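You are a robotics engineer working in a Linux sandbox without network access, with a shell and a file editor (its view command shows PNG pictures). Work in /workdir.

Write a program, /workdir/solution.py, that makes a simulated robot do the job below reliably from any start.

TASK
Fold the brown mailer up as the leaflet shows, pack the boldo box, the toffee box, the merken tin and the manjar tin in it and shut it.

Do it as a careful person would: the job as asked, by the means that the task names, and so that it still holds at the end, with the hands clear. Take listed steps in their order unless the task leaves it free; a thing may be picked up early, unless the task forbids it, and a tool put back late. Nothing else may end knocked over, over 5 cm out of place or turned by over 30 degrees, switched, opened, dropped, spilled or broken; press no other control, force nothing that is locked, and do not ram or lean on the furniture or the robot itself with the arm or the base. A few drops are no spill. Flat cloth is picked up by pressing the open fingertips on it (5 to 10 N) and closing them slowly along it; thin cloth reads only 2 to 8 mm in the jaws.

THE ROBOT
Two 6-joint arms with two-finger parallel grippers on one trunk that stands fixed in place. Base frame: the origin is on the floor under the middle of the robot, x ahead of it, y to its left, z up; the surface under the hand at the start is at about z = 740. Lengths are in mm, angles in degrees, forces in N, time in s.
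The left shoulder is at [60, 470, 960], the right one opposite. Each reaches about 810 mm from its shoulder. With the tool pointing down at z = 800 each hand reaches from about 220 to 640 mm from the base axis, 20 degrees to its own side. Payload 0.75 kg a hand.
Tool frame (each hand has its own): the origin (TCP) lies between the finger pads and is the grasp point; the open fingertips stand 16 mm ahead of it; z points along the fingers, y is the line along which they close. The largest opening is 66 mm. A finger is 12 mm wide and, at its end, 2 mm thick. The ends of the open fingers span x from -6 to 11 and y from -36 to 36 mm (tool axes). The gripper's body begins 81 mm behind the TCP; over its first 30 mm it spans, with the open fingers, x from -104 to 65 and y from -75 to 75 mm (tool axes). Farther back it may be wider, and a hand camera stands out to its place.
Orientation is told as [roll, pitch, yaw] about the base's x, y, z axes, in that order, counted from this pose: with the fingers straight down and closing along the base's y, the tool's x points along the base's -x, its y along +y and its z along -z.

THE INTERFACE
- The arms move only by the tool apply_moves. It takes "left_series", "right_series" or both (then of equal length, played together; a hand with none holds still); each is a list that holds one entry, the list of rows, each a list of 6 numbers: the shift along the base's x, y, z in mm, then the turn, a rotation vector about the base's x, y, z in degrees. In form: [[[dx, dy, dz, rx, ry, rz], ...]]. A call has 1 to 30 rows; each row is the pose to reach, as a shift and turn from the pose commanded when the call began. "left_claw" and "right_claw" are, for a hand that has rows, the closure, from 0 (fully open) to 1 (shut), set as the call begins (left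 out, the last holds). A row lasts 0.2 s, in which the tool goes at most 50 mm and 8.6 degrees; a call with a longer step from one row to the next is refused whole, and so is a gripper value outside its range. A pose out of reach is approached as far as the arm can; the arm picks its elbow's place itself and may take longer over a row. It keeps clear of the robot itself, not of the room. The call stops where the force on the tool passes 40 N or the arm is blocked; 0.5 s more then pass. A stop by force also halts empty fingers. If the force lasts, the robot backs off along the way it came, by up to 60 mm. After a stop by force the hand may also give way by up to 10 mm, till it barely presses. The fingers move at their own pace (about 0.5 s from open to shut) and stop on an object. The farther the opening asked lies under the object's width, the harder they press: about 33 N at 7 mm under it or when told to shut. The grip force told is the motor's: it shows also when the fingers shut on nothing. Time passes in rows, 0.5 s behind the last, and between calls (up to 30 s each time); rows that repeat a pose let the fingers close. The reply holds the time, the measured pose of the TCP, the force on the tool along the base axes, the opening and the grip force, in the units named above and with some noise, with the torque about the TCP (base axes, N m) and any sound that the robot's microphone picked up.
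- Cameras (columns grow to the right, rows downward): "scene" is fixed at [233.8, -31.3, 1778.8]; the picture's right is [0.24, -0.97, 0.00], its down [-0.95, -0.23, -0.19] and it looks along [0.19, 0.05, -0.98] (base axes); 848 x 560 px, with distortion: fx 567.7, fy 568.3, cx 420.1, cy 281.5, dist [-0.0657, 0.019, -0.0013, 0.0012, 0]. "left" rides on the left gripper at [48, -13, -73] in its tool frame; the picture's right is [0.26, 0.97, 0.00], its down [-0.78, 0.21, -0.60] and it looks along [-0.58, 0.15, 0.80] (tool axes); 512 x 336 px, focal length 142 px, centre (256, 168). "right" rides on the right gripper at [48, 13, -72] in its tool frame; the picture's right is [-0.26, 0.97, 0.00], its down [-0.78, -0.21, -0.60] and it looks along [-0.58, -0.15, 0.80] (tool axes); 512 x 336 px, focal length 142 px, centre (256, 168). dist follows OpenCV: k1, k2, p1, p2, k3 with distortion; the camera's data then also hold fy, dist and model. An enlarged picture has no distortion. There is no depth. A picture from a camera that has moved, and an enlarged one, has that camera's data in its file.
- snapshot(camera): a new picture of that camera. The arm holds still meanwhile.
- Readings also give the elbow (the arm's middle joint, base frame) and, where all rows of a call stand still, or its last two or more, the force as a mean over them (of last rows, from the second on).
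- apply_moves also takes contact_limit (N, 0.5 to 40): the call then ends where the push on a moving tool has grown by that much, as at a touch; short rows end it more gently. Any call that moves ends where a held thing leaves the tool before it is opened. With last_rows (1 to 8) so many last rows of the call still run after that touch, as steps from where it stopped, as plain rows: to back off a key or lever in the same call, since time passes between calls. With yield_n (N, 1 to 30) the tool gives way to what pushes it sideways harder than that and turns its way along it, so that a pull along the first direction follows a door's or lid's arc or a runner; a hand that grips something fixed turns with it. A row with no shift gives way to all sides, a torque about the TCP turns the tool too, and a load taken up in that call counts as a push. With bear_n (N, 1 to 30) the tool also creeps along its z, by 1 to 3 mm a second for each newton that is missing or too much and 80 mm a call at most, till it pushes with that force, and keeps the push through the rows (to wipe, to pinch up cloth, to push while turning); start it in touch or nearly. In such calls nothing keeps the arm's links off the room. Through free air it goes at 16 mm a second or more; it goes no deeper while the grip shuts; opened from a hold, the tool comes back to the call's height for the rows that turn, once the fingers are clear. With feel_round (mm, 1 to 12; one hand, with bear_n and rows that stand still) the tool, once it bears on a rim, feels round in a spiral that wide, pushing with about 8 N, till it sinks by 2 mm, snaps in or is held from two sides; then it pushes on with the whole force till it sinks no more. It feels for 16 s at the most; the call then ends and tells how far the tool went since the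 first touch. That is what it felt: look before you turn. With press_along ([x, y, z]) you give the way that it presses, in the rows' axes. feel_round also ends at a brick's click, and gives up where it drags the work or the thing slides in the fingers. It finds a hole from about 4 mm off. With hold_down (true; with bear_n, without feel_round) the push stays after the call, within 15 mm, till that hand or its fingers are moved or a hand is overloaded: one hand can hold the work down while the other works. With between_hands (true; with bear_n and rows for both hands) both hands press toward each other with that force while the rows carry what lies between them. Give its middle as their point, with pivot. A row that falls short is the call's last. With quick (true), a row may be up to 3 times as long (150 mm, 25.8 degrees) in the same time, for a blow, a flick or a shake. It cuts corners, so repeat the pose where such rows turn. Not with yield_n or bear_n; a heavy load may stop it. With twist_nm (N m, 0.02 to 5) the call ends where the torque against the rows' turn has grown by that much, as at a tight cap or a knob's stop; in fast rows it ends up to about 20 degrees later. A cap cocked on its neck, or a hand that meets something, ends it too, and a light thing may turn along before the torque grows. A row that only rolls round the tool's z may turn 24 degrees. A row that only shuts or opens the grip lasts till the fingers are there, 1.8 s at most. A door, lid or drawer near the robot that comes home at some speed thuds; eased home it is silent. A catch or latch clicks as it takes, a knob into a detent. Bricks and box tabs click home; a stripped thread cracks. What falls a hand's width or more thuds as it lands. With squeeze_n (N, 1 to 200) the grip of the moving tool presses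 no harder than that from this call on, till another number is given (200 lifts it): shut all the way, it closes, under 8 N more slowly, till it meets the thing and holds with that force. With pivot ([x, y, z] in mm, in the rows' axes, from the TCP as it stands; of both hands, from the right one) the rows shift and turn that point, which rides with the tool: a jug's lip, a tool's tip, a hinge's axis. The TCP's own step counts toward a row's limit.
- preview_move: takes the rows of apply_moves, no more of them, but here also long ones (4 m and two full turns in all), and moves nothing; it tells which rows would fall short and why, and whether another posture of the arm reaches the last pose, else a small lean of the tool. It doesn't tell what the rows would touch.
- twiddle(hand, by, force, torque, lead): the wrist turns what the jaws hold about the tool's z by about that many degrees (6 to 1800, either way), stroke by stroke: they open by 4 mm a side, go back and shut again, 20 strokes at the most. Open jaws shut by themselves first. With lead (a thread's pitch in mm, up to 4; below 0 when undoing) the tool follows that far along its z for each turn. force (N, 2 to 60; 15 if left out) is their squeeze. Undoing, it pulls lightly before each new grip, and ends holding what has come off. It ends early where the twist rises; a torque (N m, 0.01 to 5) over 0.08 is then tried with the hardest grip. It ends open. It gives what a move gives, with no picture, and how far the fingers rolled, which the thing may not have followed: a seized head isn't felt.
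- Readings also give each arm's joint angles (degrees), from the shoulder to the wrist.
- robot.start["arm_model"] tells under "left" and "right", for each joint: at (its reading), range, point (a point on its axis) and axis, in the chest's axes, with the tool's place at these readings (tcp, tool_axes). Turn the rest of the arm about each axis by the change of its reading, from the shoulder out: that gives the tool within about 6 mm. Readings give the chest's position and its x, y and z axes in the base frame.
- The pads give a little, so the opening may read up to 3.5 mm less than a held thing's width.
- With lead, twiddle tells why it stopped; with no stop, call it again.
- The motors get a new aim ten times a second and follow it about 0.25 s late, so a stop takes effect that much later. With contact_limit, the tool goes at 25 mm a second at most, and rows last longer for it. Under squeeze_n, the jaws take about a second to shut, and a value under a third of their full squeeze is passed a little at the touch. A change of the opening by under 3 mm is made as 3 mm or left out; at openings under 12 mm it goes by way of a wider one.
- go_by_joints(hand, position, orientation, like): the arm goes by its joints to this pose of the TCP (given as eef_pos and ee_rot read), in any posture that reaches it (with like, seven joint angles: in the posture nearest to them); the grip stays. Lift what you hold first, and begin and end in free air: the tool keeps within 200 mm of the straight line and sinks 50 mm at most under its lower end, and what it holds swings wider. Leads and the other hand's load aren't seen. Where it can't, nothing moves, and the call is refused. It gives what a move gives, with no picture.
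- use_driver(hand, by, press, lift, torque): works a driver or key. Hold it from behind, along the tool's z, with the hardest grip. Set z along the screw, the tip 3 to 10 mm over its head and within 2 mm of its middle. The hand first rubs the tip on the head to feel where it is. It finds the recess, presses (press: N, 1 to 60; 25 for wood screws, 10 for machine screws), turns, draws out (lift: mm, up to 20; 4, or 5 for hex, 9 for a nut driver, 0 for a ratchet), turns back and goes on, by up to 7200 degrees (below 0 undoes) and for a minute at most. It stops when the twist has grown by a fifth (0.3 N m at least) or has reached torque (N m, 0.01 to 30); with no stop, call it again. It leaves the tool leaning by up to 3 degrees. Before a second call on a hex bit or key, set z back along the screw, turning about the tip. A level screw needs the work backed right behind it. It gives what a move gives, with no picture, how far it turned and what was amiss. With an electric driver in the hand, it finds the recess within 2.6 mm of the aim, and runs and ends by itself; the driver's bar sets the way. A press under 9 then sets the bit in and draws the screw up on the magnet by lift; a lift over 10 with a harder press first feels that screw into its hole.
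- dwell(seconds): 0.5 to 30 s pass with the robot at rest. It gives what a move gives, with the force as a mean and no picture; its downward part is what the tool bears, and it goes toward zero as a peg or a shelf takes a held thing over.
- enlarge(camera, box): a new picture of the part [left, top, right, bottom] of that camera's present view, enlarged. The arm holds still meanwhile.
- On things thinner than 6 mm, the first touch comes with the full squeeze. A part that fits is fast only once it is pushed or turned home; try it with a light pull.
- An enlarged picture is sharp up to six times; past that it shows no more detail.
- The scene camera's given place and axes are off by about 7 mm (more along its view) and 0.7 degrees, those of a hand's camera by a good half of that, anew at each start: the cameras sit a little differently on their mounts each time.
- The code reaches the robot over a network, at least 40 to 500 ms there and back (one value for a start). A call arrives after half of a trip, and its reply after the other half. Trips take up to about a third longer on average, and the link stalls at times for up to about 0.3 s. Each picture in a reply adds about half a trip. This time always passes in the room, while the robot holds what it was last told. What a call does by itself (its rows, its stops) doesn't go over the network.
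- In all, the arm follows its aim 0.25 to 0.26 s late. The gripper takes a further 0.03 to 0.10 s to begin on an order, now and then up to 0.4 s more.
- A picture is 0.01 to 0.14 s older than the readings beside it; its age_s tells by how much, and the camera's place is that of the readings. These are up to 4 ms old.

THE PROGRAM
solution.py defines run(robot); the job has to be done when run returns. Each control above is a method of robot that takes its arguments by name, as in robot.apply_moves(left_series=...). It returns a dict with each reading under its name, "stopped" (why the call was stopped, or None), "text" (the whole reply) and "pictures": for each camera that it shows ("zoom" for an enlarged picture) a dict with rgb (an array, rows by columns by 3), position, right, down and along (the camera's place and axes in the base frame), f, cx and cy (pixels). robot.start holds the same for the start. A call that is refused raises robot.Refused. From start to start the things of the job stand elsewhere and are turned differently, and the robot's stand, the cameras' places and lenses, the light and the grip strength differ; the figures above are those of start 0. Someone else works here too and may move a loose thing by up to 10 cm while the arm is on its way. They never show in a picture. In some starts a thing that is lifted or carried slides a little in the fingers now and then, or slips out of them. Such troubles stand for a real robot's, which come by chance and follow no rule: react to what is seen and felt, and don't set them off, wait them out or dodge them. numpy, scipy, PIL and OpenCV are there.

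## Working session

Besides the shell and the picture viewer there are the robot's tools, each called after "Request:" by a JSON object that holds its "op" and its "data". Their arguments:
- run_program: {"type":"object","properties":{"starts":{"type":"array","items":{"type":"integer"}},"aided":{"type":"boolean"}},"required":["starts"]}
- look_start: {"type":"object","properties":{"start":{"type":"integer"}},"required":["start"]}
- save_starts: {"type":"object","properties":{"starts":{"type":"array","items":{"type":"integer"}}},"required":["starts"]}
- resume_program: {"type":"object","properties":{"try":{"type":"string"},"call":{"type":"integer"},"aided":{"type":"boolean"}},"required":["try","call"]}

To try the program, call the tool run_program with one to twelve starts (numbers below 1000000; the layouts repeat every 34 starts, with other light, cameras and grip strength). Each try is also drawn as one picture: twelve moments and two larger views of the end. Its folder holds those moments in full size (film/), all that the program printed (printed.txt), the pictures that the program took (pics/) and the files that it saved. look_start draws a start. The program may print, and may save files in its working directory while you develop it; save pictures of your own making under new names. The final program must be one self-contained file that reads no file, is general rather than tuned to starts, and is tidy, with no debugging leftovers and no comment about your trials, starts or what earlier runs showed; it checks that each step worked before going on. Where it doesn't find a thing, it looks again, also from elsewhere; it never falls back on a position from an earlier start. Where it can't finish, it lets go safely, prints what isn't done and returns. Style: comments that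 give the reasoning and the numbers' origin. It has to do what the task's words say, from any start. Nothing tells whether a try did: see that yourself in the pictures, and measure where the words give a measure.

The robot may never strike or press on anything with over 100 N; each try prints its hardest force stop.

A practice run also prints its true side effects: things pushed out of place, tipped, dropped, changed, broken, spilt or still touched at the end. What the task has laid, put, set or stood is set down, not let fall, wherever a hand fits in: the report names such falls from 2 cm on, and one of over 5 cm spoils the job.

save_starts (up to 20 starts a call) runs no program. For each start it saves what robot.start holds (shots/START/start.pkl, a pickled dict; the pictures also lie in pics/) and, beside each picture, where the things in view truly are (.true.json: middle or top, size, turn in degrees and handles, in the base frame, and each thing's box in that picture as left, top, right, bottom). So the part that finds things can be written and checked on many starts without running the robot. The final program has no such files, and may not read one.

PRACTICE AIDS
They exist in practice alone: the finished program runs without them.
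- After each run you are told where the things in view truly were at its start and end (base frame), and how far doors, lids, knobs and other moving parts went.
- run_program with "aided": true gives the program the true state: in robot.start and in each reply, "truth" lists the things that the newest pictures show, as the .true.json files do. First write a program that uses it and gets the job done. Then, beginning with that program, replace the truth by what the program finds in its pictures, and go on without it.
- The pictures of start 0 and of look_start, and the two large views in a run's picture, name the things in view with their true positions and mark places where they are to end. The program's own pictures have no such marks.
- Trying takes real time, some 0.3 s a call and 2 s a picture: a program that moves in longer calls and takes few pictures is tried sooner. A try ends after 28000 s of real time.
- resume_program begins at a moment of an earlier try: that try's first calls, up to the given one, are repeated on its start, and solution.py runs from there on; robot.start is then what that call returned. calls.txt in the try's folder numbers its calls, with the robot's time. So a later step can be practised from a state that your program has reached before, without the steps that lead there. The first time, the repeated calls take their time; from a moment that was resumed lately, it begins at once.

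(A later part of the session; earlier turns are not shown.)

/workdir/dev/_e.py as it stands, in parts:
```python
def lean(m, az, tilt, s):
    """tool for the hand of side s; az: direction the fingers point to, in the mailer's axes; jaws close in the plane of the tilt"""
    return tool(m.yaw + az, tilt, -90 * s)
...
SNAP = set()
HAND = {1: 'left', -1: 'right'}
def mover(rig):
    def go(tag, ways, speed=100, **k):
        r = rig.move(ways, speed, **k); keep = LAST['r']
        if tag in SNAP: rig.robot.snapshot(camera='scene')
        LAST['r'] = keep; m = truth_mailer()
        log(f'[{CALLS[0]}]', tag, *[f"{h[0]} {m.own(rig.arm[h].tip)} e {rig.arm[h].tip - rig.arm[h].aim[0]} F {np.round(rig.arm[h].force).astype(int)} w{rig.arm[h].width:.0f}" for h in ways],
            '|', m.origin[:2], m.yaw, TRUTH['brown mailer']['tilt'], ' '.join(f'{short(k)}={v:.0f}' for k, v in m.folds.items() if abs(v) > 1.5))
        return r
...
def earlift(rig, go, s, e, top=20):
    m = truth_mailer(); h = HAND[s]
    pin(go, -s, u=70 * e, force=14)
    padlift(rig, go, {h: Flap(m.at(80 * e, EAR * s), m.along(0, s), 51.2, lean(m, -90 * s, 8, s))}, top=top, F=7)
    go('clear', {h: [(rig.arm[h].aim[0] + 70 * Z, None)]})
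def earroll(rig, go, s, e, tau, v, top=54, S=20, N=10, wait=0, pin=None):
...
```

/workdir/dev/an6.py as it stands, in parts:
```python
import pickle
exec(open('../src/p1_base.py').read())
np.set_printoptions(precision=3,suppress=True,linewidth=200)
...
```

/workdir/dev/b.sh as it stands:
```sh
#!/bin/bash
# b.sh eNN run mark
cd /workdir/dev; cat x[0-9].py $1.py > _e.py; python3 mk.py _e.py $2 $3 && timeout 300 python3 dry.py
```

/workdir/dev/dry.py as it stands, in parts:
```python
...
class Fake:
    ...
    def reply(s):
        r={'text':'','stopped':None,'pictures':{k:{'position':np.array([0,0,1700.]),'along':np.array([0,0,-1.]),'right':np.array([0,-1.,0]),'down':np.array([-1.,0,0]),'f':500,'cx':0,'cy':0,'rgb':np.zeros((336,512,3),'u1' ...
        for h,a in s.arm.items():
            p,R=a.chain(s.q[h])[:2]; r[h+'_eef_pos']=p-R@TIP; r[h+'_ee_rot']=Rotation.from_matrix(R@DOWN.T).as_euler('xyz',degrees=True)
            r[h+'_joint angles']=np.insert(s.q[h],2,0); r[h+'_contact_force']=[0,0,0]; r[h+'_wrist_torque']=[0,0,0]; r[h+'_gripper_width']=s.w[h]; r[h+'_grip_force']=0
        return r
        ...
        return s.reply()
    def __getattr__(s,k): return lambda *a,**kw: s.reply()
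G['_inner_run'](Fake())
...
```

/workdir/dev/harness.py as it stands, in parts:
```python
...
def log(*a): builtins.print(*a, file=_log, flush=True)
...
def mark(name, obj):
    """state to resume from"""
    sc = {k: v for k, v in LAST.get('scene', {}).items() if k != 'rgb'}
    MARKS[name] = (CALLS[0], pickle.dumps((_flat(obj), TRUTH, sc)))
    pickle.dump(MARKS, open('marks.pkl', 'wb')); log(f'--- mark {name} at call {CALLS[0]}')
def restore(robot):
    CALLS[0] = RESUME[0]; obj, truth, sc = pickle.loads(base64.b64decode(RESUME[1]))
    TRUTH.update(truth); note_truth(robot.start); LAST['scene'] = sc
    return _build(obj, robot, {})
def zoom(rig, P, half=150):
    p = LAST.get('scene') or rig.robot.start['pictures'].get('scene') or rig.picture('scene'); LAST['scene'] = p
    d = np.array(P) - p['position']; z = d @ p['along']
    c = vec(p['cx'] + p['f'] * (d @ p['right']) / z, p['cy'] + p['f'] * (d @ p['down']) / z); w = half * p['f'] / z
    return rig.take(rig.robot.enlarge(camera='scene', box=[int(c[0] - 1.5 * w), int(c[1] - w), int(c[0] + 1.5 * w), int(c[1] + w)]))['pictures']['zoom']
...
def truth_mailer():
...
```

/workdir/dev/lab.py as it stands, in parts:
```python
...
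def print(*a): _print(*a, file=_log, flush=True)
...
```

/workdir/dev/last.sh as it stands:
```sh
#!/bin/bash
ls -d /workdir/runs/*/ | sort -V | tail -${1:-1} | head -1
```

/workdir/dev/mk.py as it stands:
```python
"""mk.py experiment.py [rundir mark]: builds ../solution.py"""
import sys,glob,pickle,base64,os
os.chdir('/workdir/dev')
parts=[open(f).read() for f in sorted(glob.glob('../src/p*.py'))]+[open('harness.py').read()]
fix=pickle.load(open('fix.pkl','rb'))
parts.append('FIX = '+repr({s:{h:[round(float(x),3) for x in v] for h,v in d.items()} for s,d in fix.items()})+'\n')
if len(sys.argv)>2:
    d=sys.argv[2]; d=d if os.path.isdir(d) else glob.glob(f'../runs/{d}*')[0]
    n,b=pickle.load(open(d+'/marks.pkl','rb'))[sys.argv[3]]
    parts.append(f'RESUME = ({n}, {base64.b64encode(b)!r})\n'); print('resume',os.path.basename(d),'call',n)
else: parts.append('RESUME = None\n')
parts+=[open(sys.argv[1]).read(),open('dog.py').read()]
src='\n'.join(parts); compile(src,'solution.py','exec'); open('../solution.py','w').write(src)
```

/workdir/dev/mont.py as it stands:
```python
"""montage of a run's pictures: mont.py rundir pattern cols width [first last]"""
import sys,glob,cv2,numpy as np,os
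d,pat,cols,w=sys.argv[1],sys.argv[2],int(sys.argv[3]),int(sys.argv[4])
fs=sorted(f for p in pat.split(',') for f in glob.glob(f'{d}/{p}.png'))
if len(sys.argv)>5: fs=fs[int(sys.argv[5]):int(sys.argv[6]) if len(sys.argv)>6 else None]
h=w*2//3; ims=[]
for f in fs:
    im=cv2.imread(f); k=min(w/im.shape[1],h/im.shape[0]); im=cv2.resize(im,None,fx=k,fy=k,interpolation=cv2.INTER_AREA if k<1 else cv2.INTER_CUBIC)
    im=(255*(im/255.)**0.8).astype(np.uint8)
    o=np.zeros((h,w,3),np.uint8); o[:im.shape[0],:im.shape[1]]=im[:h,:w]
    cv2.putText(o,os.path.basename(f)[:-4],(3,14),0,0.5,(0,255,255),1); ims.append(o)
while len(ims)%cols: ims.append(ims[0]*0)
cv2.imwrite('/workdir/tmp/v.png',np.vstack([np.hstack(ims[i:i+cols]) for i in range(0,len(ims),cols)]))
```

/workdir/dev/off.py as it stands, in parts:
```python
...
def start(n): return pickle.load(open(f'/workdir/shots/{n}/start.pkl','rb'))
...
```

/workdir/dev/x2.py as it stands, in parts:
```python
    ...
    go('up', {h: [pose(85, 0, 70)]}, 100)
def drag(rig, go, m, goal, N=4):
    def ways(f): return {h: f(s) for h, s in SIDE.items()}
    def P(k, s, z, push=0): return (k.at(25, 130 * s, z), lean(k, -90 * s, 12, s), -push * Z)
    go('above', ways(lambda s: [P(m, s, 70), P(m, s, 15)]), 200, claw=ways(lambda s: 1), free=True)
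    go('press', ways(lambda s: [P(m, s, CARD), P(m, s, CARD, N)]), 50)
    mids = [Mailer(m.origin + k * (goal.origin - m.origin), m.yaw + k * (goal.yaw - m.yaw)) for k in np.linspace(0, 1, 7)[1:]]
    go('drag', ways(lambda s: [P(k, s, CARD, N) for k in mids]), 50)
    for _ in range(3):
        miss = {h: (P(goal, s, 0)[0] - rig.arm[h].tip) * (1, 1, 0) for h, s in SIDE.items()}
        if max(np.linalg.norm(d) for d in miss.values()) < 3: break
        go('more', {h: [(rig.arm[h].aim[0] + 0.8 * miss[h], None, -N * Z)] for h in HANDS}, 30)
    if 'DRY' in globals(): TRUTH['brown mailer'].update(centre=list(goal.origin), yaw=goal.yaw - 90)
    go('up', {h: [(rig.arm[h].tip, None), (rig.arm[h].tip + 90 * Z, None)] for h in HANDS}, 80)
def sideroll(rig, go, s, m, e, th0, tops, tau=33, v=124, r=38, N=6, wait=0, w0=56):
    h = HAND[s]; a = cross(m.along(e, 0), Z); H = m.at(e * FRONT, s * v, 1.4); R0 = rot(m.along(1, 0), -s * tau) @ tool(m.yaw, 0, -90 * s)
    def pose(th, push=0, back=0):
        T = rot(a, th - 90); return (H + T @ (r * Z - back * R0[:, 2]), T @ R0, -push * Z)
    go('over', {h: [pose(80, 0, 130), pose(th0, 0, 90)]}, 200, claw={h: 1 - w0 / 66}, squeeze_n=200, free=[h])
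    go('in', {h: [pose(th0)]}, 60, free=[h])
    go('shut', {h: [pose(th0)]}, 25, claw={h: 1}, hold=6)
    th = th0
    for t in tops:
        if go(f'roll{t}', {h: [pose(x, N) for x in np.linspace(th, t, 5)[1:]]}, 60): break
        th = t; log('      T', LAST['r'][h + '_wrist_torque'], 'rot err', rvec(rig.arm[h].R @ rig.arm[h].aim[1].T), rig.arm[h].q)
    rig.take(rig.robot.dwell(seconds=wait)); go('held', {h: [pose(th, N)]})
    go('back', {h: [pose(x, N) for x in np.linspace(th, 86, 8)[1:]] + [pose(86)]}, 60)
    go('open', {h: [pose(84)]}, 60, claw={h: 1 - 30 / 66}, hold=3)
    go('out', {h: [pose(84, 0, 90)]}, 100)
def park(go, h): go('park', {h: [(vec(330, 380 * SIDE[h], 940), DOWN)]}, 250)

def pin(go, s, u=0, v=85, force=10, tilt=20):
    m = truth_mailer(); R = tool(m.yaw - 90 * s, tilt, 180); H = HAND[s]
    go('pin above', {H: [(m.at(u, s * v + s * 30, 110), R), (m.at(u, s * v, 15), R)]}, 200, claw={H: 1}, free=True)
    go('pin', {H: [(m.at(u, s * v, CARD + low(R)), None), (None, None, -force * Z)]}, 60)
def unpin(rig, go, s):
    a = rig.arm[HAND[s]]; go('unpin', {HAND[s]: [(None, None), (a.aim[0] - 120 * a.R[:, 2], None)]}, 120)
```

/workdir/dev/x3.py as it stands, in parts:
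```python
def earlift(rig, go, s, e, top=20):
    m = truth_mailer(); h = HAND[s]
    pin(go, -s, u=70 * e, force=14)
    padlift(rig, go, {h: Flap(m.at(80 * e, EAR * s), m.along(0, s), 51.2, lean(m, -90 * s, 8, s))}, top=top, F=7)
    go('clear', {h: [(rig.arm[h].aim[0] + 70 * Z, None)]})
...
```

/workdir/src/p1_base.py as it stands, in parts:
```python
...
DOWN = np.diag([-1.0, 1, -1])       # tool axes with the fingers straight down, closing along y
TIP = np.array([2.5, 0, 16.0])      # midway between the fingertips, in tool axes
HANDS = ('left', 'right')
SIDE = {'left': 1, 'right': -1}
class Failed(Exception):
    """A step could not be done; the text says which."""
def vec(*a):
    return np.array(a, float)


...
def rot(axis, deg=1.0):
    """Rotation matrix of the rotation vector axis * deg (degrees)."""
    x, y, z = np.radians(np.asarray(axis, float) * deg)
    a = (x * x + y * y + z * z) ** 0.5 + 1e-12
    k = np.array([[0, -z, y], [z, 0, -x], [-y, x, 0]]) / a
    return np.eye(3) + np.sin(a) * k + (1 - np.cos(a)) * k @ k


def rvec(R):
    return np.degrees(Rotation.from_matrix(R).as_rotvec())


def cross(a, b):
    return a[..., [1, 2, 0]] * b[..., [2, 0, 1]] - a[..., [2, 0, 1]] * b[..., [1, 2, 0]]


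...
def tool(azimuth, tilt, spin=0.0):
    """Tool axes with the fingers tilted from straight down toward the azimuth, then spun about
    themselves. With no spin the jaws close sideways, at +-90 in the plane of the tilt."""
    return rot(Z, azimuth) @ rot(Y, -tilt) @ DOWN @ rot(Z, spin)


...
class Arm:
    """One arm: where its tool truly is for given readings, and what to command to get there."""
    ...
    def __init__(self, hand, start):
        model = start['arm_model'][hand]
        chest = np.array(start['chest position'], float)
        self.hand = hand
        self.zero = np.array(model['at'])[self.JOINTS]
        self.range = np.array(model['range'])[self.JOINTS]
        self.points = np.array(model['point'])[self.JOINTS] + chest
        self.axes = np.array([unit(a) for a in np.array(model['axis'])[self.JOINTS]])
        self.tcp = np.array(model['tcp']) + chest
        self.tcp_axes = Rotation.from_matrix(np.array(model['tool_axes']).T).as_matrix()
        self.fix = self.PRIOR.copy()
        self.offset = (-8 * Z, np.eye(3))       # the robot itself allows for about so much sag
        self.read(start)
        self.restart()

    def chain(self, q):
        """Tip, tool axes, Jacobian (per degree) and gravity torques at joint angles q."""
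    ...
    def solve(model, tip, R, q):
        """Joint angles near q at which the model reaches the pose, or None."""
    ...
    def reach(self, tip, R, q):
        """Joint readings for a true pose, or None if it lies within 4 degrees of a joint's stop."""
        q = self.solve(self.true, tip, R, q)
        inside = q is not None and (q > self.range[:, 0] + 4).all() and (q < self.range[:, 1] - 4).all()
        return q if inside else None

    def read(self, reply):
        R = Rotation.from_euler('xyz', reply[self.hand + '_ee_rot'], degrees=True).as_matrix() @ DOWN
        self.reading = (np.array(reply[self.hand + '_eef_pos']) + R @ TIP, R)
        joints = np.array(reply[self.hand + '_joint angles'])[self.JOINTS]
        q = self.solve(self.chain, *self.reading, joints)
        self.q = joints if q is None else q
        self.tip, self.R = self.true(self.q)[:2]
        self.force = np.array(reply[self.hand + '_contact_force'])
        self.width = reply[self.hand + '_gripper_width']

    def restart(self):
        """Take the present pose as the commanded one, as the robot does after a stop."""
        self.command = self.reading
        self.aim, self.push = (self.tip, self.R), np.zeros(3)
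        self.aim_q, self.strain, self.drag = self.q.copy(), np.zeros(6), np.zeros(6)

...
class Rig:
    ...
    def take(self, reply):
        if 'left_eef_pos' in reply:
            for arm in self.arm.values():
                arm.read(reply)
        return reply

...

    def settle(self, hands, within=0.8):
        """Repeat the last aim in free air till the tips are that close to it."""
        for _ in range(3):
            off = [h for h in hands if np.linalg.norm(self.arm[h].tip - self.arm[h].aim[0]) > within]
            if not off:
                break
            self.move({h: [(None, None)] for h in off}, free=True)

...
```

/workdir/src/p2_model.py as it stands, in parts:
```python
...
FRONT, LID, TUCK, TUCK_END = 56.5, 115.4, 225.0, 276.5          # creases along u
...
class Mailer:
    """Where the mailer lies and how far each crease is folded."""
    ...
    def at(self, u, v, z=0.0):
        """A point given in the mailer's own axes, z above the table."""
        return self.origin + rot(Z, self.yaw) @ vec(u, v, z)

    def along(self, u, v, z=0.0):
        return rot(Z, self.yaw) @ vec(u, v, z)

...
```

```bash
cd /workdir; python3 - <<'E'
s=open('src/p1_base.py').read()
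s=s.replace('''    def read(self, reply):
''','''    def posture(self, tip, R, flipped):
        """Joint readings for a true pose, with the wrist bent its usual way or the other; or None."""
        wrist = tip - R @ self.wrist
        q = self.solve(self.chain, wrist + DOWN @ self.wrist, DOWN, self.zero)
        for roll, spin in ((0, 0), (70, 0), (-70, 0), (0, 120), (140, -120), (-140, 120)):
            found = None if q is None else self.solve(self.true, tip, R, np.r_[q[:3], roll, 50, spin])
            if found is not None:
                if (found[4] < 0) != flipped:
                    found = found * (1, 1, 1, 1, -1, 1) + (0, 0, 0, 180, 0, 180)
                return self.reach(tip, R, (found + 180) % 360 - 180)
        return None

    def read(self, reply):
''')
s=s.replace('''        self.fix = self.PRIOR.copy()
''','''        self.wrist = self.tcp_axes.T @ (self.tcp - self.points[4]) + TIP     # from the wrist to the tip
        self.fix = self.PRIOR.copy()
''')
s=s.replace('''    def settle(self''','''    def swing(self, hand, tip, R, flipped=False):
        """Go by the joints to a pose in free air; only so does the wrist get from one bend to the other."""
        arm = self.arm[hand]
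        q = arm.posture(tip, R, flipped)
        if q is None:
            raise Failed(f'the {hand} hand cannot reach {np.round(tip)}')
        p, Q = arm.chain(q)[:2]
        angles = Rotation.from_matrix(Q @ DOWN).as_euler('xyz', degrees=True)
        self.take(self.robot.go_by_joints(hand=hand, position=(p - Q @ TIP).tolist(), orientation=angles.tolist(),
                                          like=np.insert(q, 2, 0).tolist()))
        arm.restart()

    def settle(self''')
open('src/p1_base.py','w').write(s)
s=open('dev/dry.py').read()
s=s.replace("    def __getattr__(s,k)","""    def go_by_joints(s,hand,position,orientation,like):
        s.q[hand]=np.delete(like,2); s.cmd[hand]=(np.array(position),Rotation.from_euler('xyz',orientation,degrees=True).as_matrix()@DOWN); return s.reply()
    def __getattr__(s,k)""")
open('dev/dry.py','w').write(s)
s=open('dev/mk.py').read(); print('fix' in s)
E
cd dev; cat > _t.py <<'E'
exec(open('off.py').read())
st=start(23)
for h in HANDS:
    arm=Arm(h,st); print(arm.wrist, arm.points, arm.zero)
    for fl in (0,1): print(arm.posture(vec(350,SIDE[h]*200,900),tool(-60*SIDE[h],10,90),bool(fl)))
E
python3 _t.py
python3 - <<'E'
s=open('/workdir/dev/x2.py').read()
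a=s.index('def sideroll'); b=s.index('def park')
s=s[:a]+'''def sideroll(rig, go, s, e, tops, tau=33, v=131, r=36, N=6, wait=0, entry=47, pin=None, unpin=None, S=200):
    m = truth_mailer(); flip = e > 0; arm = rig.arm[HAND[s]]
    h = HAND[s]; a = cross(m.along(e, 0), Z); H = m.at(e * FRONT, s * v, 1.4); R0 = rot(m.along(1, 0), -s * tau) @ tool(m.yaw, 0, 90 * s if flip else -90 * s)
    def pose(th, push=0, back=0):
        T = rot(a, th - 90); return (H + T @ (r * Z - back * R0[:, 2]), T @ R0, -push * Z)
    if (arm.q[4] < 0) != flip: rig.swing(h, pose(70, 0, 110)[0] + 50 * Z, pose(70)[1], flip); log('      swung', arm.q, arm.tip - pose(70, 0, 110)[0] - 50 * Z)
    go('over', {h: [pose(70, 0, 110), pose(entry + 8, 0, 70)]}, 200, claw={h: 0}, squeeze_n=S, free=[h])
    if pin: pin()
    go('pre', {h: [pose(entry + 4, 0, 35)]}, 60, free=[h])
    go('in', {h: [pose(entry + 2, 0, 10), pose(entry)]}, 40)
    go('half', {h: [pose(entry + 2)]}, 25, claw={h: 0.55}, hold=4)
    go('shut', {h: [pose(entry + 4)]}, 25, claw={h: 1}, hold=6)
    go('rise', {h: [pose(entry + 10, N)]}, 40)
    if unpin: unpin()
    th = entry + 10
    for t in tops:
        if go(f'roll{t}', {h: [pose(x, N) for x in np.linspace(th, t, 5)[1:]]}, 60): break
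        th = t; log('      T', LAST['r'][h + '_wrist_torque'], 'rot err', rvec(arm.R @ arm.aim[1].T), arm.q)
    rig.take(rig.robot.dwell(seconds=wait)); go('held', {h: [pose(th, N)]})
    go('back', {h: [pose(x, N) for x in np.linspace(th, 84, 8)[1:]] + [pose(84)]}, 60)
    go('open', {h: [pose(82)]}, 60, claw={h: 1 - 36 / 66}, hold=3)
    go('out', {h: [pose(82, 0, 50), (pose(82, 0, 110)[0] + m.along(0, 30 * s), None)]}, 100)
'''+s[b:]
open('/workdir/dev/x2.py','w').write(s)
E
cat > e21.py <<'E'
LIMIT = 900
@guarded
def run(robot):
    rig = restore(robot); go = mover(rig); m = truth_mailer()
    for a in rig.arm.values(): a.wrist = a.tcp_axes.T @ (a.tcp - a.points[4]) + TIP
    s = 1; e = 1; SNAP.update(('shut', 'half', 'out', 'held'))
    drag(rig, go, m, Mailer((280, 30, 740), -2))
    earlift(rig, go, s, e, 45); unpin(rig, go, -s)
    earroll(rig, go, s, e, -5, 124, 58, wait=15, pin=lambda: pin(go, -s, u=15))
    mark('r', rig)
    sideroll(rig, go, s, e, (90, 120, 141), wait=29, unpin=lambda: (unpin(rig, go, -s), park(go, HAND[-s])))
    mark('back', rig)
    zoom(rig, m.at(0, 0, 50), 200)
E
./b.sh e21 028 park
```

```text
True
[  2.6   0.1 215.7] [[  60.   470.   912. ]
 [  60.   470.   960.1]
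 [ 153.1  386.4 1239.2]
 [ 299.9  254.5 1206.7]
 [ 373.3  188.5 1190.4]
 [ 371.8  189.5 1085.7]] [41.9 12.9 86.4  0.1 81.6 41.7]
[  41.6    6.6  110.1    3.9   53.  -110.5]
None
[  2.6  -0.  215.7] [[  60.  -470.   912.1]
 [  60.  -470.   960.1]
 [ 149.4 -355.2 1229.1]
 [ 271.1 -198.9 1201.6]
 [ 331.9 -120.8 1187.8]
 [ 331.  -122.2 1083. ]] [52.1 17.2 80.8 -0.1 83.  51.8]
[ 40.8   6.9 109.7   4.1  53.2  68.6]
None
resume 028_start23 call 2
--- mark back at call 52

['back', 'open', 'out']
```

Request:
{"op": "resume_program", "data": {"try": "028_start23", "call": 2, "aided": true}}

```text
start 23: the program ran to its end; ended at 147 s after 51 calls; force stops 0; side effects: none; picture: runs/054_start23/film.png
truly, at the start (base frame, mm): brown mailer middle [358.0, -11.0, 741.0], turned -96.0 degrees; boldo box middle [606.0, 305.0, 755.0], turned 84.0 degrees; brown mailer inside top [362.0, -12.0, 743.0], turned -96.0 degrees; toffee box middle [384.0, 352.0, 751.0], turned 166.0 degrees; merken tin middle [440.0, -312.0, 755.0], turned -35.0 degrees; manjar tin middle [524.0, -247.0, 755.0], turned -176.0 degrees; brown mailer left inner wall middle [379.0, 186.0, 741.0], turned to 0.0 degrees (shut 90.0, open 0.0); brown mailer right outer wall middle [343.0, -143.0, 741.0], turned to -0.0 degrees (shut 90.0, open 0.0); brown mailer left wall top middle [376.0, 154.0, 741.0], turned to 0.0 degrees (shut 90.0, open 0.0); brown mailer right wall top middle [340.0, -176.0, 741.0], turned to 0.0 degrees (shut 90.0, open 0.0); brown mailer right front ear middle [260.0, -126.0, 741.0], turned to -0.0 degrees (shut 90.0, open 0.0); brown mailer left outer wall middle [372.0, 121.0, 741.0], turned to -0.0 degrees (shut 90.0, open 0.0); brown mailer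 right inner wall middle [336.0, -208.0, 741.0], turned to 0.0 degrees (shut 90.0, open 0.0); brown mailer right back ear middle [428.0, -145.0, 741.0], turned to 0.0 degrees (shut 90.0, open 0.0); brown mailer left front ear middle [287.0, 122.0, 741.0], turned to -0.0 degrees (shut 90.0, open 0.0); brown mailer left back ear middle [455.0, 104.0, 741.0], turned to 0.0 degrees (shut 90.0, open 0.0)
truly, at the end (base frame, mm): brown mailer middle [277.0, 28.0, 741.0], turned -98.0 degrees; boldo box middle [606.0, 305.0, 755.0], turned 84.0 degrees; brown mailer inside top [281.0, 28.0, 743.0], turned -98.0 degrees; toffee box middle [384.0, 352.0, 751.0], turned 166.0 degrees; merken tin middle [440.0, -312.0, 755.0], turned -35.0 degrees; manjar tin middle [524.0, -247.0, 755.0], turned -176.0 degrees; brown mailer left lid wing middle [373.0, 129.0, 854.0], turned to 0.6 degrees (shut 90.0, open 0.0); brown mailer left inner wall middle [305.0, 225.0, 743.0], turned to 0.1 degrees (shut 90.0, open 0.0); brown mailer left back ear middle [354.0, 143.0, 770.0], turned to 6.6 degrees (shut 90.0, open 0.0); brown mailer left wall top middle [301.0, 193.0, 742.0], turned to 0.5 degrees (shut 90.0, open 0.0); brown mailer left outer wall middle [296.0, 160.0, 742.0], turned to 0.6 degrees (shut 90.0, open 0.0); brown mailer left front ear middle [211.0, 164.0, 742.0], turned to 1.3 degrees (shut 90.0, open 0.0); brown mailer lid middle [356.0, 17.0, 853.0], turned to 0.4 degrees (shut 90.0, open 0.0); brown mailer tuck flap middle [373.0, 15.0, 932.0], turned to -0.0 degrees (shut 90.0, open 0.0); brown mailer back wall middle [339.0, 19.0, 771.0], turned to 77.8 degrees (shut 90.0, open 0.0); brown mailer right lid wing middle [340.0, -96.0, 854.0], turned to 0.0 degrees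 (shut 90.0, open 0.0)
truly, parts that move: brown mailer left inner wall turns from 90 (shut) to 0 (open) degrees: 0 at the start, 0 to 0.1 on the way, 0.1 at the end; brown mailer right outer wall turns from 90 (shut) to 0 (open) degrees: -0 at the start, -0 to 1.2 on the way, 0.6 at the end; brown mailer left wall top turns from 90 (shut) to 0 (open) degrees: 0 at the start, 0 to 0.5 on the way, 0.5 at the end; brown mailer right wall top turns from 90 (shut) to 0 (open) degrees: 0 at the start, 0 to 0.3 on the way, 0.3 at the end; brown mailer right front ear turns from 90 (shut) to 0 (open) degrees: -0 at the start, -0 to 0.9 on the way, 0.9 at the end; brown mailer left outer wall turns from 90 (shut) to 0 (open) degrees: -0 at the start, -0.5 to 1.1 on the way, 0.6 at the end; brown mailer right inner wall turns from 90 (shut) to 0 (open) degrees: 0 at the start, 0 to 0 on the way, -0 at the end; brown mailer right back ear turns from 90 (shut) to 0 (open) degrees: 0 at the start, 0 to 0.1 on the way, 0 at the end
```

```bash
cd /workdir; grep -v "over \|above\|   at" $(dev/last.sh)/log.txt | cut -c1-170 | tail -n +12
```

```text
[17] unpin r [  69.1 -124.8  116.7] e [-1.2  1.2 -1.6] F [ 8  9 -4] w0 | [293.  26.] -3.0 0 Lbear=22
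[19] pre l [ 85.5 121.2  13.2] e [ 0.2 -1.9 -0.2] F [ 2 -2  4] w66 | [293.  26.] -3.0 0 Lbear=22
[20] down l [ 86.2 124.4   4.6] e [0.9 0.4 0.2] F [ 3 -2  4] w66 | [293.  26.] -3.0 0 Lbear=22
[22] shut l [ 85.9 125.9   3.1] e [-0.3  2.  -1.3] F [ 3 -4  4] w51 | [292.  26.] -3.0 0 Lbear=22
      grip 18.3 edge 3.000000000000018 54.499999999999986
[23] roll10 l [ 87.2 126.4   5.1] e [-2.2  3.9 -3.3] F [  9 -10  -5] w51 | [290.  26.] -2.0 0 b=9 Lbear=16
      grip 18.3 rot err [-0.   0.8  0.9]
[24] roll58 l [ 77.  124.5  25.4] e [-1.3  4.  -1.5] F [ 0 -4  7] w51 | [289.  27.] -1.0 0 b=56 Lbear=14
      grip 18.5 rot err [-0.8  0.9  0.8]
[26] pin r [ 14.7 -85.2   5.3] e [-1.8 -0.4 -0.2] F [-4 -4 15] w0 | [289.  27.] -2.0 0 b=57 Lbear=14
[28] back l [ 82.  125.3  19.2] e [-1.3  4.6 -2.2] F [-3  4 -2] w51 | [289.  28.] -2.0 0 b=38 Lbear=15
[29] open l [ 83.5 123.2  23. ] e [1.1 2.4 1.6] F [-1  1 -6] w58 | [290.  28.] -2.0 0 b=26 Lbear=20
[30] up1 l [ 74.4 120.6  31.1] e [-0.4  0.7  0.6] F [ 5 -9 -9] w58 | [290.  28.] -2.0 0 b=26 Lbear=23
[31] up l [ 37.3 115.9 106.6] e [-0.4  0.5  1.7] F [-8  9  1] w58 | [290.  28.] -2.0 0 b=25 Lbear=23
--- mark r at call 31
      swung [  19.1   21.8   97.  -140.1  -74.2   92.5] [ -1.1  -0.3 -12.6]
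[34] pre l [ 97.8 149.7  50.6] e [ 0.2 -0.4 -1.6] F [-12   5   5] w66 | [290.  28.] -2.0 0 b=25 Lbear=23
[35] in l [ 81.5 131.1  29.8] e [0.4 0.  2.1] F [-10   6   4] w66 | [290.  28.] -2.0 0 b=26 Lbear=23
[37] half l [ 78.2 130.3  31.1] e [-2.  -0.6  2.6] F [13 -5 -7] w30 | [290.  28.] -2.0 0 b=26 Lbear=23
[39] shut l [ 78.9 134.1  29.5] e [-0.1  3.1  0.1] F [14 -5 -3] w2 | [290.  28.] -2.0 1 b=51
[40] rise l [ 76.5 134.5  29.2] e [ 0.5  3.5 -2.4] F [14 -5 -2] w2 | [290.  28.] -2.0 0 b=55
[41] unpin r [  24.3 -125.9  116.5] e [ 2.  -0.4 -2. ] F [ 4  5 -6] w0 | [287.  28.] -3.0 0 b=54
[42] park r [  66.5 -402.3  198.1] e [ 1.4  2.7 -1.9] F [ 9  3 -1] w0 | [286.  28.] -3.0 1 b=54
[43] roll90 l [ 59.3 134.5  36.3] e [-2.8  2.3 -1.1] F [10 -5 -6] w2 | [282.  28.] -3.0 1 b=86
      T [-0.07, 0.38, -0.17] rot err [0.2 0.8 0.3] [  33.4   25.2  120.1 -117.   -31.9   63.2]
[44] roll120 l [ 44.1 133.7  30.6] e [-4.7  0.8 -2. ] F [ 2 -2  7] w2 | [275.  28.] -4.0 0 b=117
      T [0.05, 0.3, -0.15] rot err [ 0.7  0.9 -0.7] [ 46.2  22.2 138.8 -15.  -23.7 -43.7]
[45] roll141 l [ 37.5 132.3  24.9] e [-1.4 -0.6  0.8] F [ 4 -4  8] w2 | [275.  28.] -4.0 0 b=136
      T [0.08, 0.43, -0.16] rot err [-0.5  0.7 -0.5] [ 56.5  32.6 144.8  14.8 -55.  -71.1]
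[48] held l [ 36.4 132.6  24.4] e [-1.5  0.8  0.3] F [2 0 9] w2 | [276.  29.] -4.0 1 b=137 Lbear=-2
[49] back l [ 56.8 137.8  39.9] e [-1.1 -1.6  2.7] F [-2  0 -6] w2 | [276.  28.] -9.0 4 b=81 Lbear=6
[50] open l [ 59.1 137.8  37.1] e [-1.4 -0.6  0.1] F [-9  4  4] w36 | [277.  28.] -8.0 0 b=78 Lbear=7
[52] out l [ 60.2 227.6 128. ] e [-3.7 -1.2 -0.4] F [ 4 -2 -6] w36 | [277.  28.] -8.0 0 b=78 Lbear=7
--- mark back at call 52
```

```bash
cd /workdir
ls $(dev/last.sh)/pics; python3 dev/mont.py $(dev/last.sh) 'pics/*.png' 3 1500
```

```text
002_scene.json
002_scene.png
028_scene.json
028_scene.png
048_scene.json
048_scene.png
050_scene.json
050_scene.png
062_scene.json
062_scene.png
067_scene.json
067_scene.png
068_zoom.json
068_zoom.pngTraceback (most recent call last):
  File "/workdir/dev/mont.py", line 13, in <module>
    cv2.imwrite('/workdir/tmp/v.png',np.vstack([np.hstack(ims[i:i+cols]) for i in range(0,len(ims),cols)]))
                                     ~~~~~~~~~^^^^^^^^^^^^^^^^^^^^^^^^^^^^^^^^^^^^^^^^^^^^^^^^^^^^^^^^^^^^
    return _nx.concatenate(arrs, 0, dtype=dtype, casting=casting)
           ~~~~~~~~~~~~~~~^^^^^^^^^^^^^^^^^^^^^^^^^^^^^^^^^^^^^^^
ValueError: need at least one array to concatenate
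```

View /workdir/tmp/v.png

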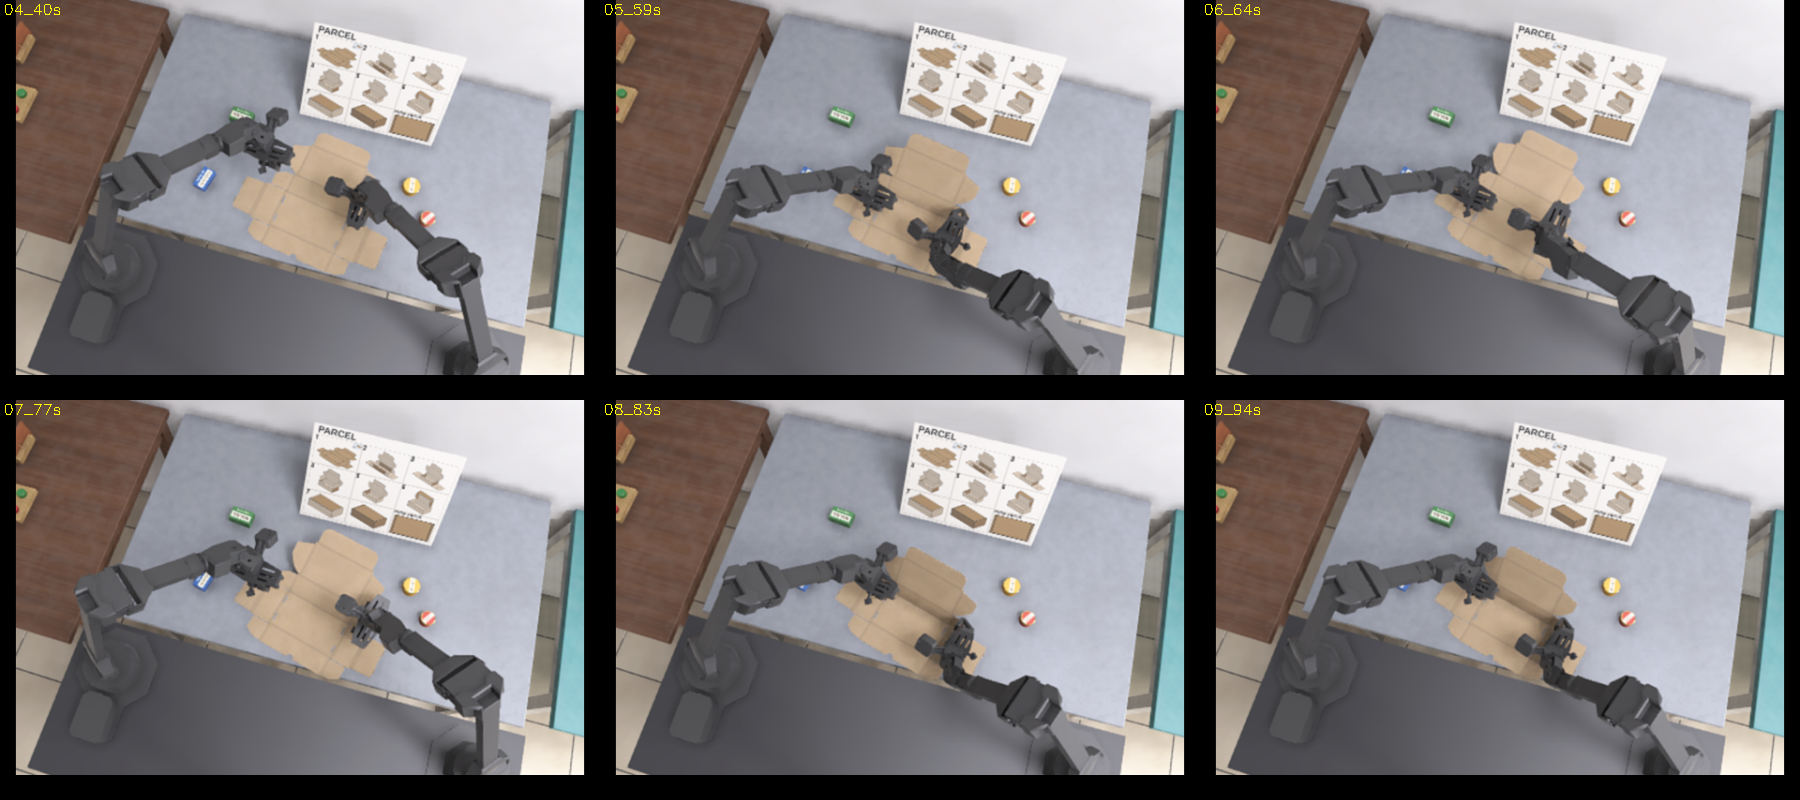

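```bash
cd /workdir; cat dev/mont.py; head -8 $(dev/last.sh)/log.txt | cut -c1-200; python3 dev/mont.py $(dev/last.sh) 'pics/06[28]*' 2 800
```

```text
"""montage of a run's pictures: mont.py rundir pattern cols width [first last]"""
import sys,glob,cv2,numpy as np,os
d,pat,cols,w=sys.argv[1],sys.argv[2],int(sys.argv[3]),int(sys.argv[4])
fs=sorted(f for p in pat.split(',') for f in glob.glob(f'{d}/{p}.png'))
if len(sys.argv)>5: fs=fs[int(sys.argv[5]):int(sys.argv[6]) if len(sys.argv)>6 else None]
h=w*2//3; ims=[]
for f in fs:
    im=cv2.imread(f); k=min(w/im.shape[1],h/im.shape[0]); im=cv2.resize(im,None,fx=k,fy=k,interpolation=cv2.INTER_AREA if k<1 else cv2.INTER_CUBIC)
    im=(255*(im/255.)**0.8).astype(np.uint8)
    o=np.zeros((h,w,3),np.uint8); o[:im.shape[0],:im.shape[1]]=im[:h,:w]
    cv2.putText(o,os.path.basename(f)[:-4],(3,14),0,0.5,(0,255,255),1); ims.append(o)
while len(ims)%cols: ims.append(ims[0]*0)
cv2.imwrite('/workdir/tmp/v.png',np.vstack([np.hstack(ims[i:i+cols]) for i in range(0,len(ims),cols)]))
[3] above l [ 24.7 130.3  16.2] e [-0.3  0.3  1.2] F [ 1 -1  3] w0 r [  24.  -129.8   15.1] e [-1.   0.3  0.1] F [1 1 4] w0 | [358. -11.] -6.0 0 
[4] press l [ 25.8 131.3   2.6] e [ 0.9  1.2 -0.2] F [ 2 -2 10] w0 r [  23.1 -130.2    3.7] e [-1.9 -0.   0.9] F [-5 -4 19] w0 | [358. -11.] -6.0 0 
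[5] drag l [ 10.3 135.9   3.1] e [4.9 2.1 0.3] F [ 9 -6 -2] w0 r [  17.1 -126.7    3.9] e [ 7.  -0.6  1.1] F [ 6  3 -1] w0 | [297.  26.] -3.0 0 
[6] more l [ 10.4 135.4   2.8] e [ 4.9  3.3 -0. ] F [10 -5 -2] w0 r [  17.  -126.8    3.6] e [ 8.5 -1.2  0.8] F [ 8  6 -1] w0 | [293.  26.] -3.0 0 
[7] up l [ 12.8 136.7  90.5] e [ 2.4  1.1 -2.3] F [ 0  0 -8] w0 r [  16.7 -125.7   93.1] e [-0.2  1.1 -0.5] F [ 1  3 -7] w0 | [293.  26.] -3.0 0 
[8] pin above r [ 70.8 -85.7  12.2] e [ 0.8 -0.8 -2.8] F [-6 -8  5] w0 | [293.  26.] -3.0 0 
[9] pin r [ 68.4 -85.    5.5] e [-1.6  0.1 -0. ] F [ 1  2 16] w0 | [293.  26.] -3.0 0 
[10] above l [ 81.8 124.6  43.7] e [ 2.   3.2 -0.9] F [-9  7  2] w66 | [293.  26.] -3.0 0 
```

View /workdir/runs/054_start23/pics/068_zoom.png

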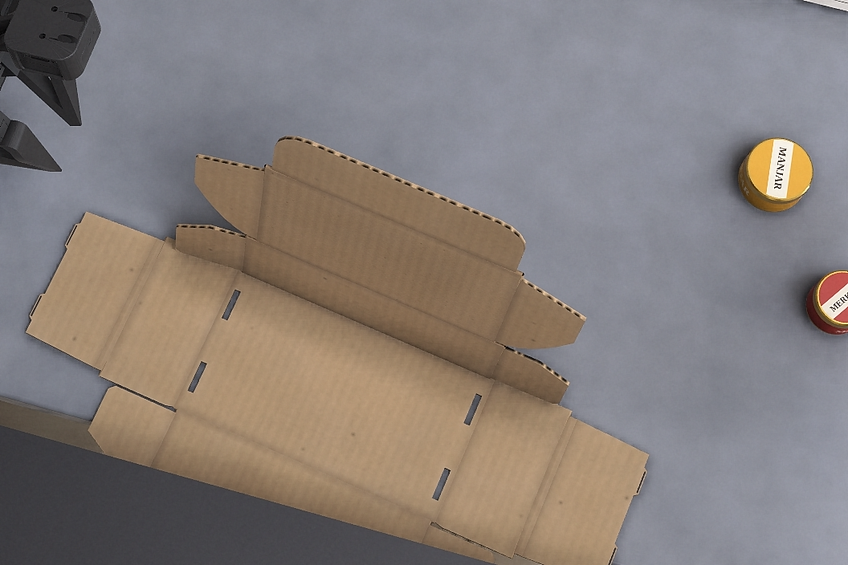

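```bash
cd /workdir/dev; python3 - <<'E'
s=open('x2.py').read()
s=s.replace("def P(k, s, z, push=0): return (k.at(25, 130 * s, z), lean(k, -90 * s, 12, s), -push * Z)","def P(k, s, z, push=0): return (k.at(10, 145 * s, z + 2), tool(k.yaw - 90 * s, 15, 180), -push * Z)")
s=s.replace("""def drag(rig, go, m, goal, N=4):
""","""def drag(rig, go, m, goal, N=4):
    for h, s in SIDE.items():
        if rig.arm[h].q[4] < 0: rig.swing(h, m.at(10, 260 * s, 190), tool(m.yaw - 90 * s, 15, 180))
""")
s=s.replace("[P(m, s, 70), P(m, s, 15)]","[(m.at(10, 200 * s, 150), P(m, s, 0)[1]), P(m, s, 70), P(m, s, 15)]")
open('x2.py','w').write(s)
s=open('x3.py').read()
s=s.replace("pin(go, -s, u=70 * e, force=14)","pin(go, -s, u=70 * e, v=70, force=14)")
open('x3.py','w').write(s)
E
cat > e22.py <<'E'
LIMIT = 900
@guarded
def run(robot):
    rig = restore(robot); go = mover(rig); m = truth_mailer()
    s = 1; e = -1; SNAP.update(('shut', 'half', 'out', 'held'))
    drag(rig, go, m, Mailer((358, 45, 740), -17))
    earlift(rig, go, s, e, 45); unpin(rig, go, -s)
    earroll(rig, go, s, e, 10, 124, 58, wait=15, pin=lambda: pin(go, -s, u=-15, v=70))
    mark('r', rig)
    sideroll(rig, go, s, e, (90, 120, 140), tau=37, v=128, wait=29, unpin=lambda: (unpin(rig, go, -s), park(go, HAND[-s])))
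    mark('front', rig)
    zoom(rig, m.at(0, 0, 50), 200)
E
./b.sh e22 054 back
```

```text
resume 054_start23 call 52
--- mark front at call 102

['back', 'open', 'out']
```

Request:
{"op": "resume_program", "data": {"try": "054_start23", "call": 52, "aided": true}}

```text
start 23: the program ran to its end; ended at 300 s after 52 calls; force stops 0; side effects: none; picture: runs/055_start23/film.png
truly, at the start (base frame, mm): brown mailer middle [358.0, -11.0, 741.0], turned -96.0 degrees; boldo box middle [606.0, 305.0, 755.0], turned 84.0 degrees; brown mailer inside top [362.0, -12.0, 743.0], turned -96.0 degrees; toffee box middle [384.0, 352.0, 751.0], turned 166.0 degrees; merken tin middle [440.0, -312.0, 755.0], turned -35.0 degrees; manjar tin middle [524.0, -247.0, 755.0], turned -176.0 degrees; brown mailer left inner wall middle [379.0, 186.0, 741.0], turned to 0.0 degrees (shut 90.0, open 0.0); brown mailer right outer wall middle [343.0, -143.0, 741.0], turned to -0.0 degrees (shut 90.0, open 0.0); brown mailer left wall top middle [376.0, 154.0, 741.0], turned to 0.0 degrees (shut 90.0, open 0.0); brown mailer right wall top middle [340.0, -176.0, 741.0], turned to 0.0 degrees (shut 90.0, open 0.0); brown mailer right front ear middle [260.0, -126.0, 741.0], turned to -0.0 degrees (shut 90.0, open 0.0); brown mailer left outer wall middle [372.0, 121.0, 741.0], turned to -0.0 degrees (shut 90.0, open 0.0); brown mailer right inner wall middle [336.0, -208.0, 741.0], turned to 0.0 degrees (shut 90.0, open 0.0); brown mailer right back ear middle [428.0, -145.0, 741.0], turned to 0.0 degrees (shut 90.0, open 0.0); brown mailer left front ear middle [287.0, 122.0, 741.0], turned to -0.0 degrees (shut 90.0, open 0.0); brown mailer left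 back ear middle [455.0, 104.0, 741.0], turned to 0.0 degrees (shut 90.0, open 0.0)
truly, at the end (base frame, mm): brown mailer middle [350.0, 42.0, 741.0], turned -105.0 degrees; boldo box middle [606.0, 305.0, 755.0], turned 84.0 degrees; brown mailer inside top [354.0, 41.0, 743.0], turned -105.0 degrees; toffee box middle [384.0, 352.0, 751.0], turned 166.0 degrees; merken tin middle [440.0, -312.0, 755.0], turned -35.0 degrees; manjar tin middle [524.0, -247.0, 755.0], turned -176.0 degrees; brown mailer left inner wall middle [400.0, 233.0, 743.0], turned to 0.0 degrees (shut 90.0, open 0.0); brown mailer left front ear middle [327.0, 176.0, 770.0], turned to 9.0 degrees (shut 90.0, open 0.0); brown mailer left wall top middle [392.0, 202.0, 742.0], turned to 1.2 degrees (shut 90.0, open 0.0); brown mailer left outer wall middle [384.0, 170.0, 742.0], turned to 0.6 degrees (shut 90.0, open 0.0); brown mailer left back ear middle [445.0, 146.0, 768.0], turned to 6.4 degrees (shut 90.0, open 0.0); brown mailer left lid wing middle [478.0, 125.0, 846.0], turned to -1.1 degrees (shut 90.0, open 0.0); brown mailer front wall middle [291.0, 57.0, 770.0], turned to 81.4 degrees (shut 90.0, open 0.0); brown mailer back wall middle [416.0, 24.0, 769.0], turned to 66.4 degrees (shut 90.0, open 0.0); brown mailer lid middle [449.0, 16.0, 846.0], turned to -0.0 degrees (shut 90.0, open 0.0); brown mailer right inner wall middle [299.0, -150.0, 742.0], turned to -0.1 degrees (shut 90.0, open 0.0)
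truly, parts that move: brown mailer left inner wall turns from 90 (shut) to 0 (open) degrees: 0 at the start, 0 to 0.1 on the way, 0 at the end; brown mailer right outer wall turns from 90 (shut) to 0 (open) degrees: -0 at the start, -0 to 1.3 on the way, 0.1 at the end; brown mailer left wall top turns from 90 (shut) to 0 (open) degrees: 0 at the start, 0 to 1.4 on the way, 1.2 at the end; brown mailer right wall top turns from 90 (shut) to 0 (open) degrees: 0 at the start, 0 to 0.4 on the way, 0.4 at the end; brown mailer right front ear turns from 90 (shut) to 0 (open) degrees: -0 at the start, -1.3 to 1 on the way, -1.3 at the end; brown mailer left outer wall turns from 90 (shut) to 0 (open) degrees: -0 at the start, -0.9 to 2.4 on the way, 0.6 at the end; brown mailer right inner wall turns from 90 (shut) to 0 (open) degrees: 0 at the start, -0.1 to 0 on the way, -0.1 at the end; brown mailer right back ear turns from 90 (shut) to 0 (open) degrees: 0 at the start, -1.2 to 0.1 on the way, -1.1 at the end
```

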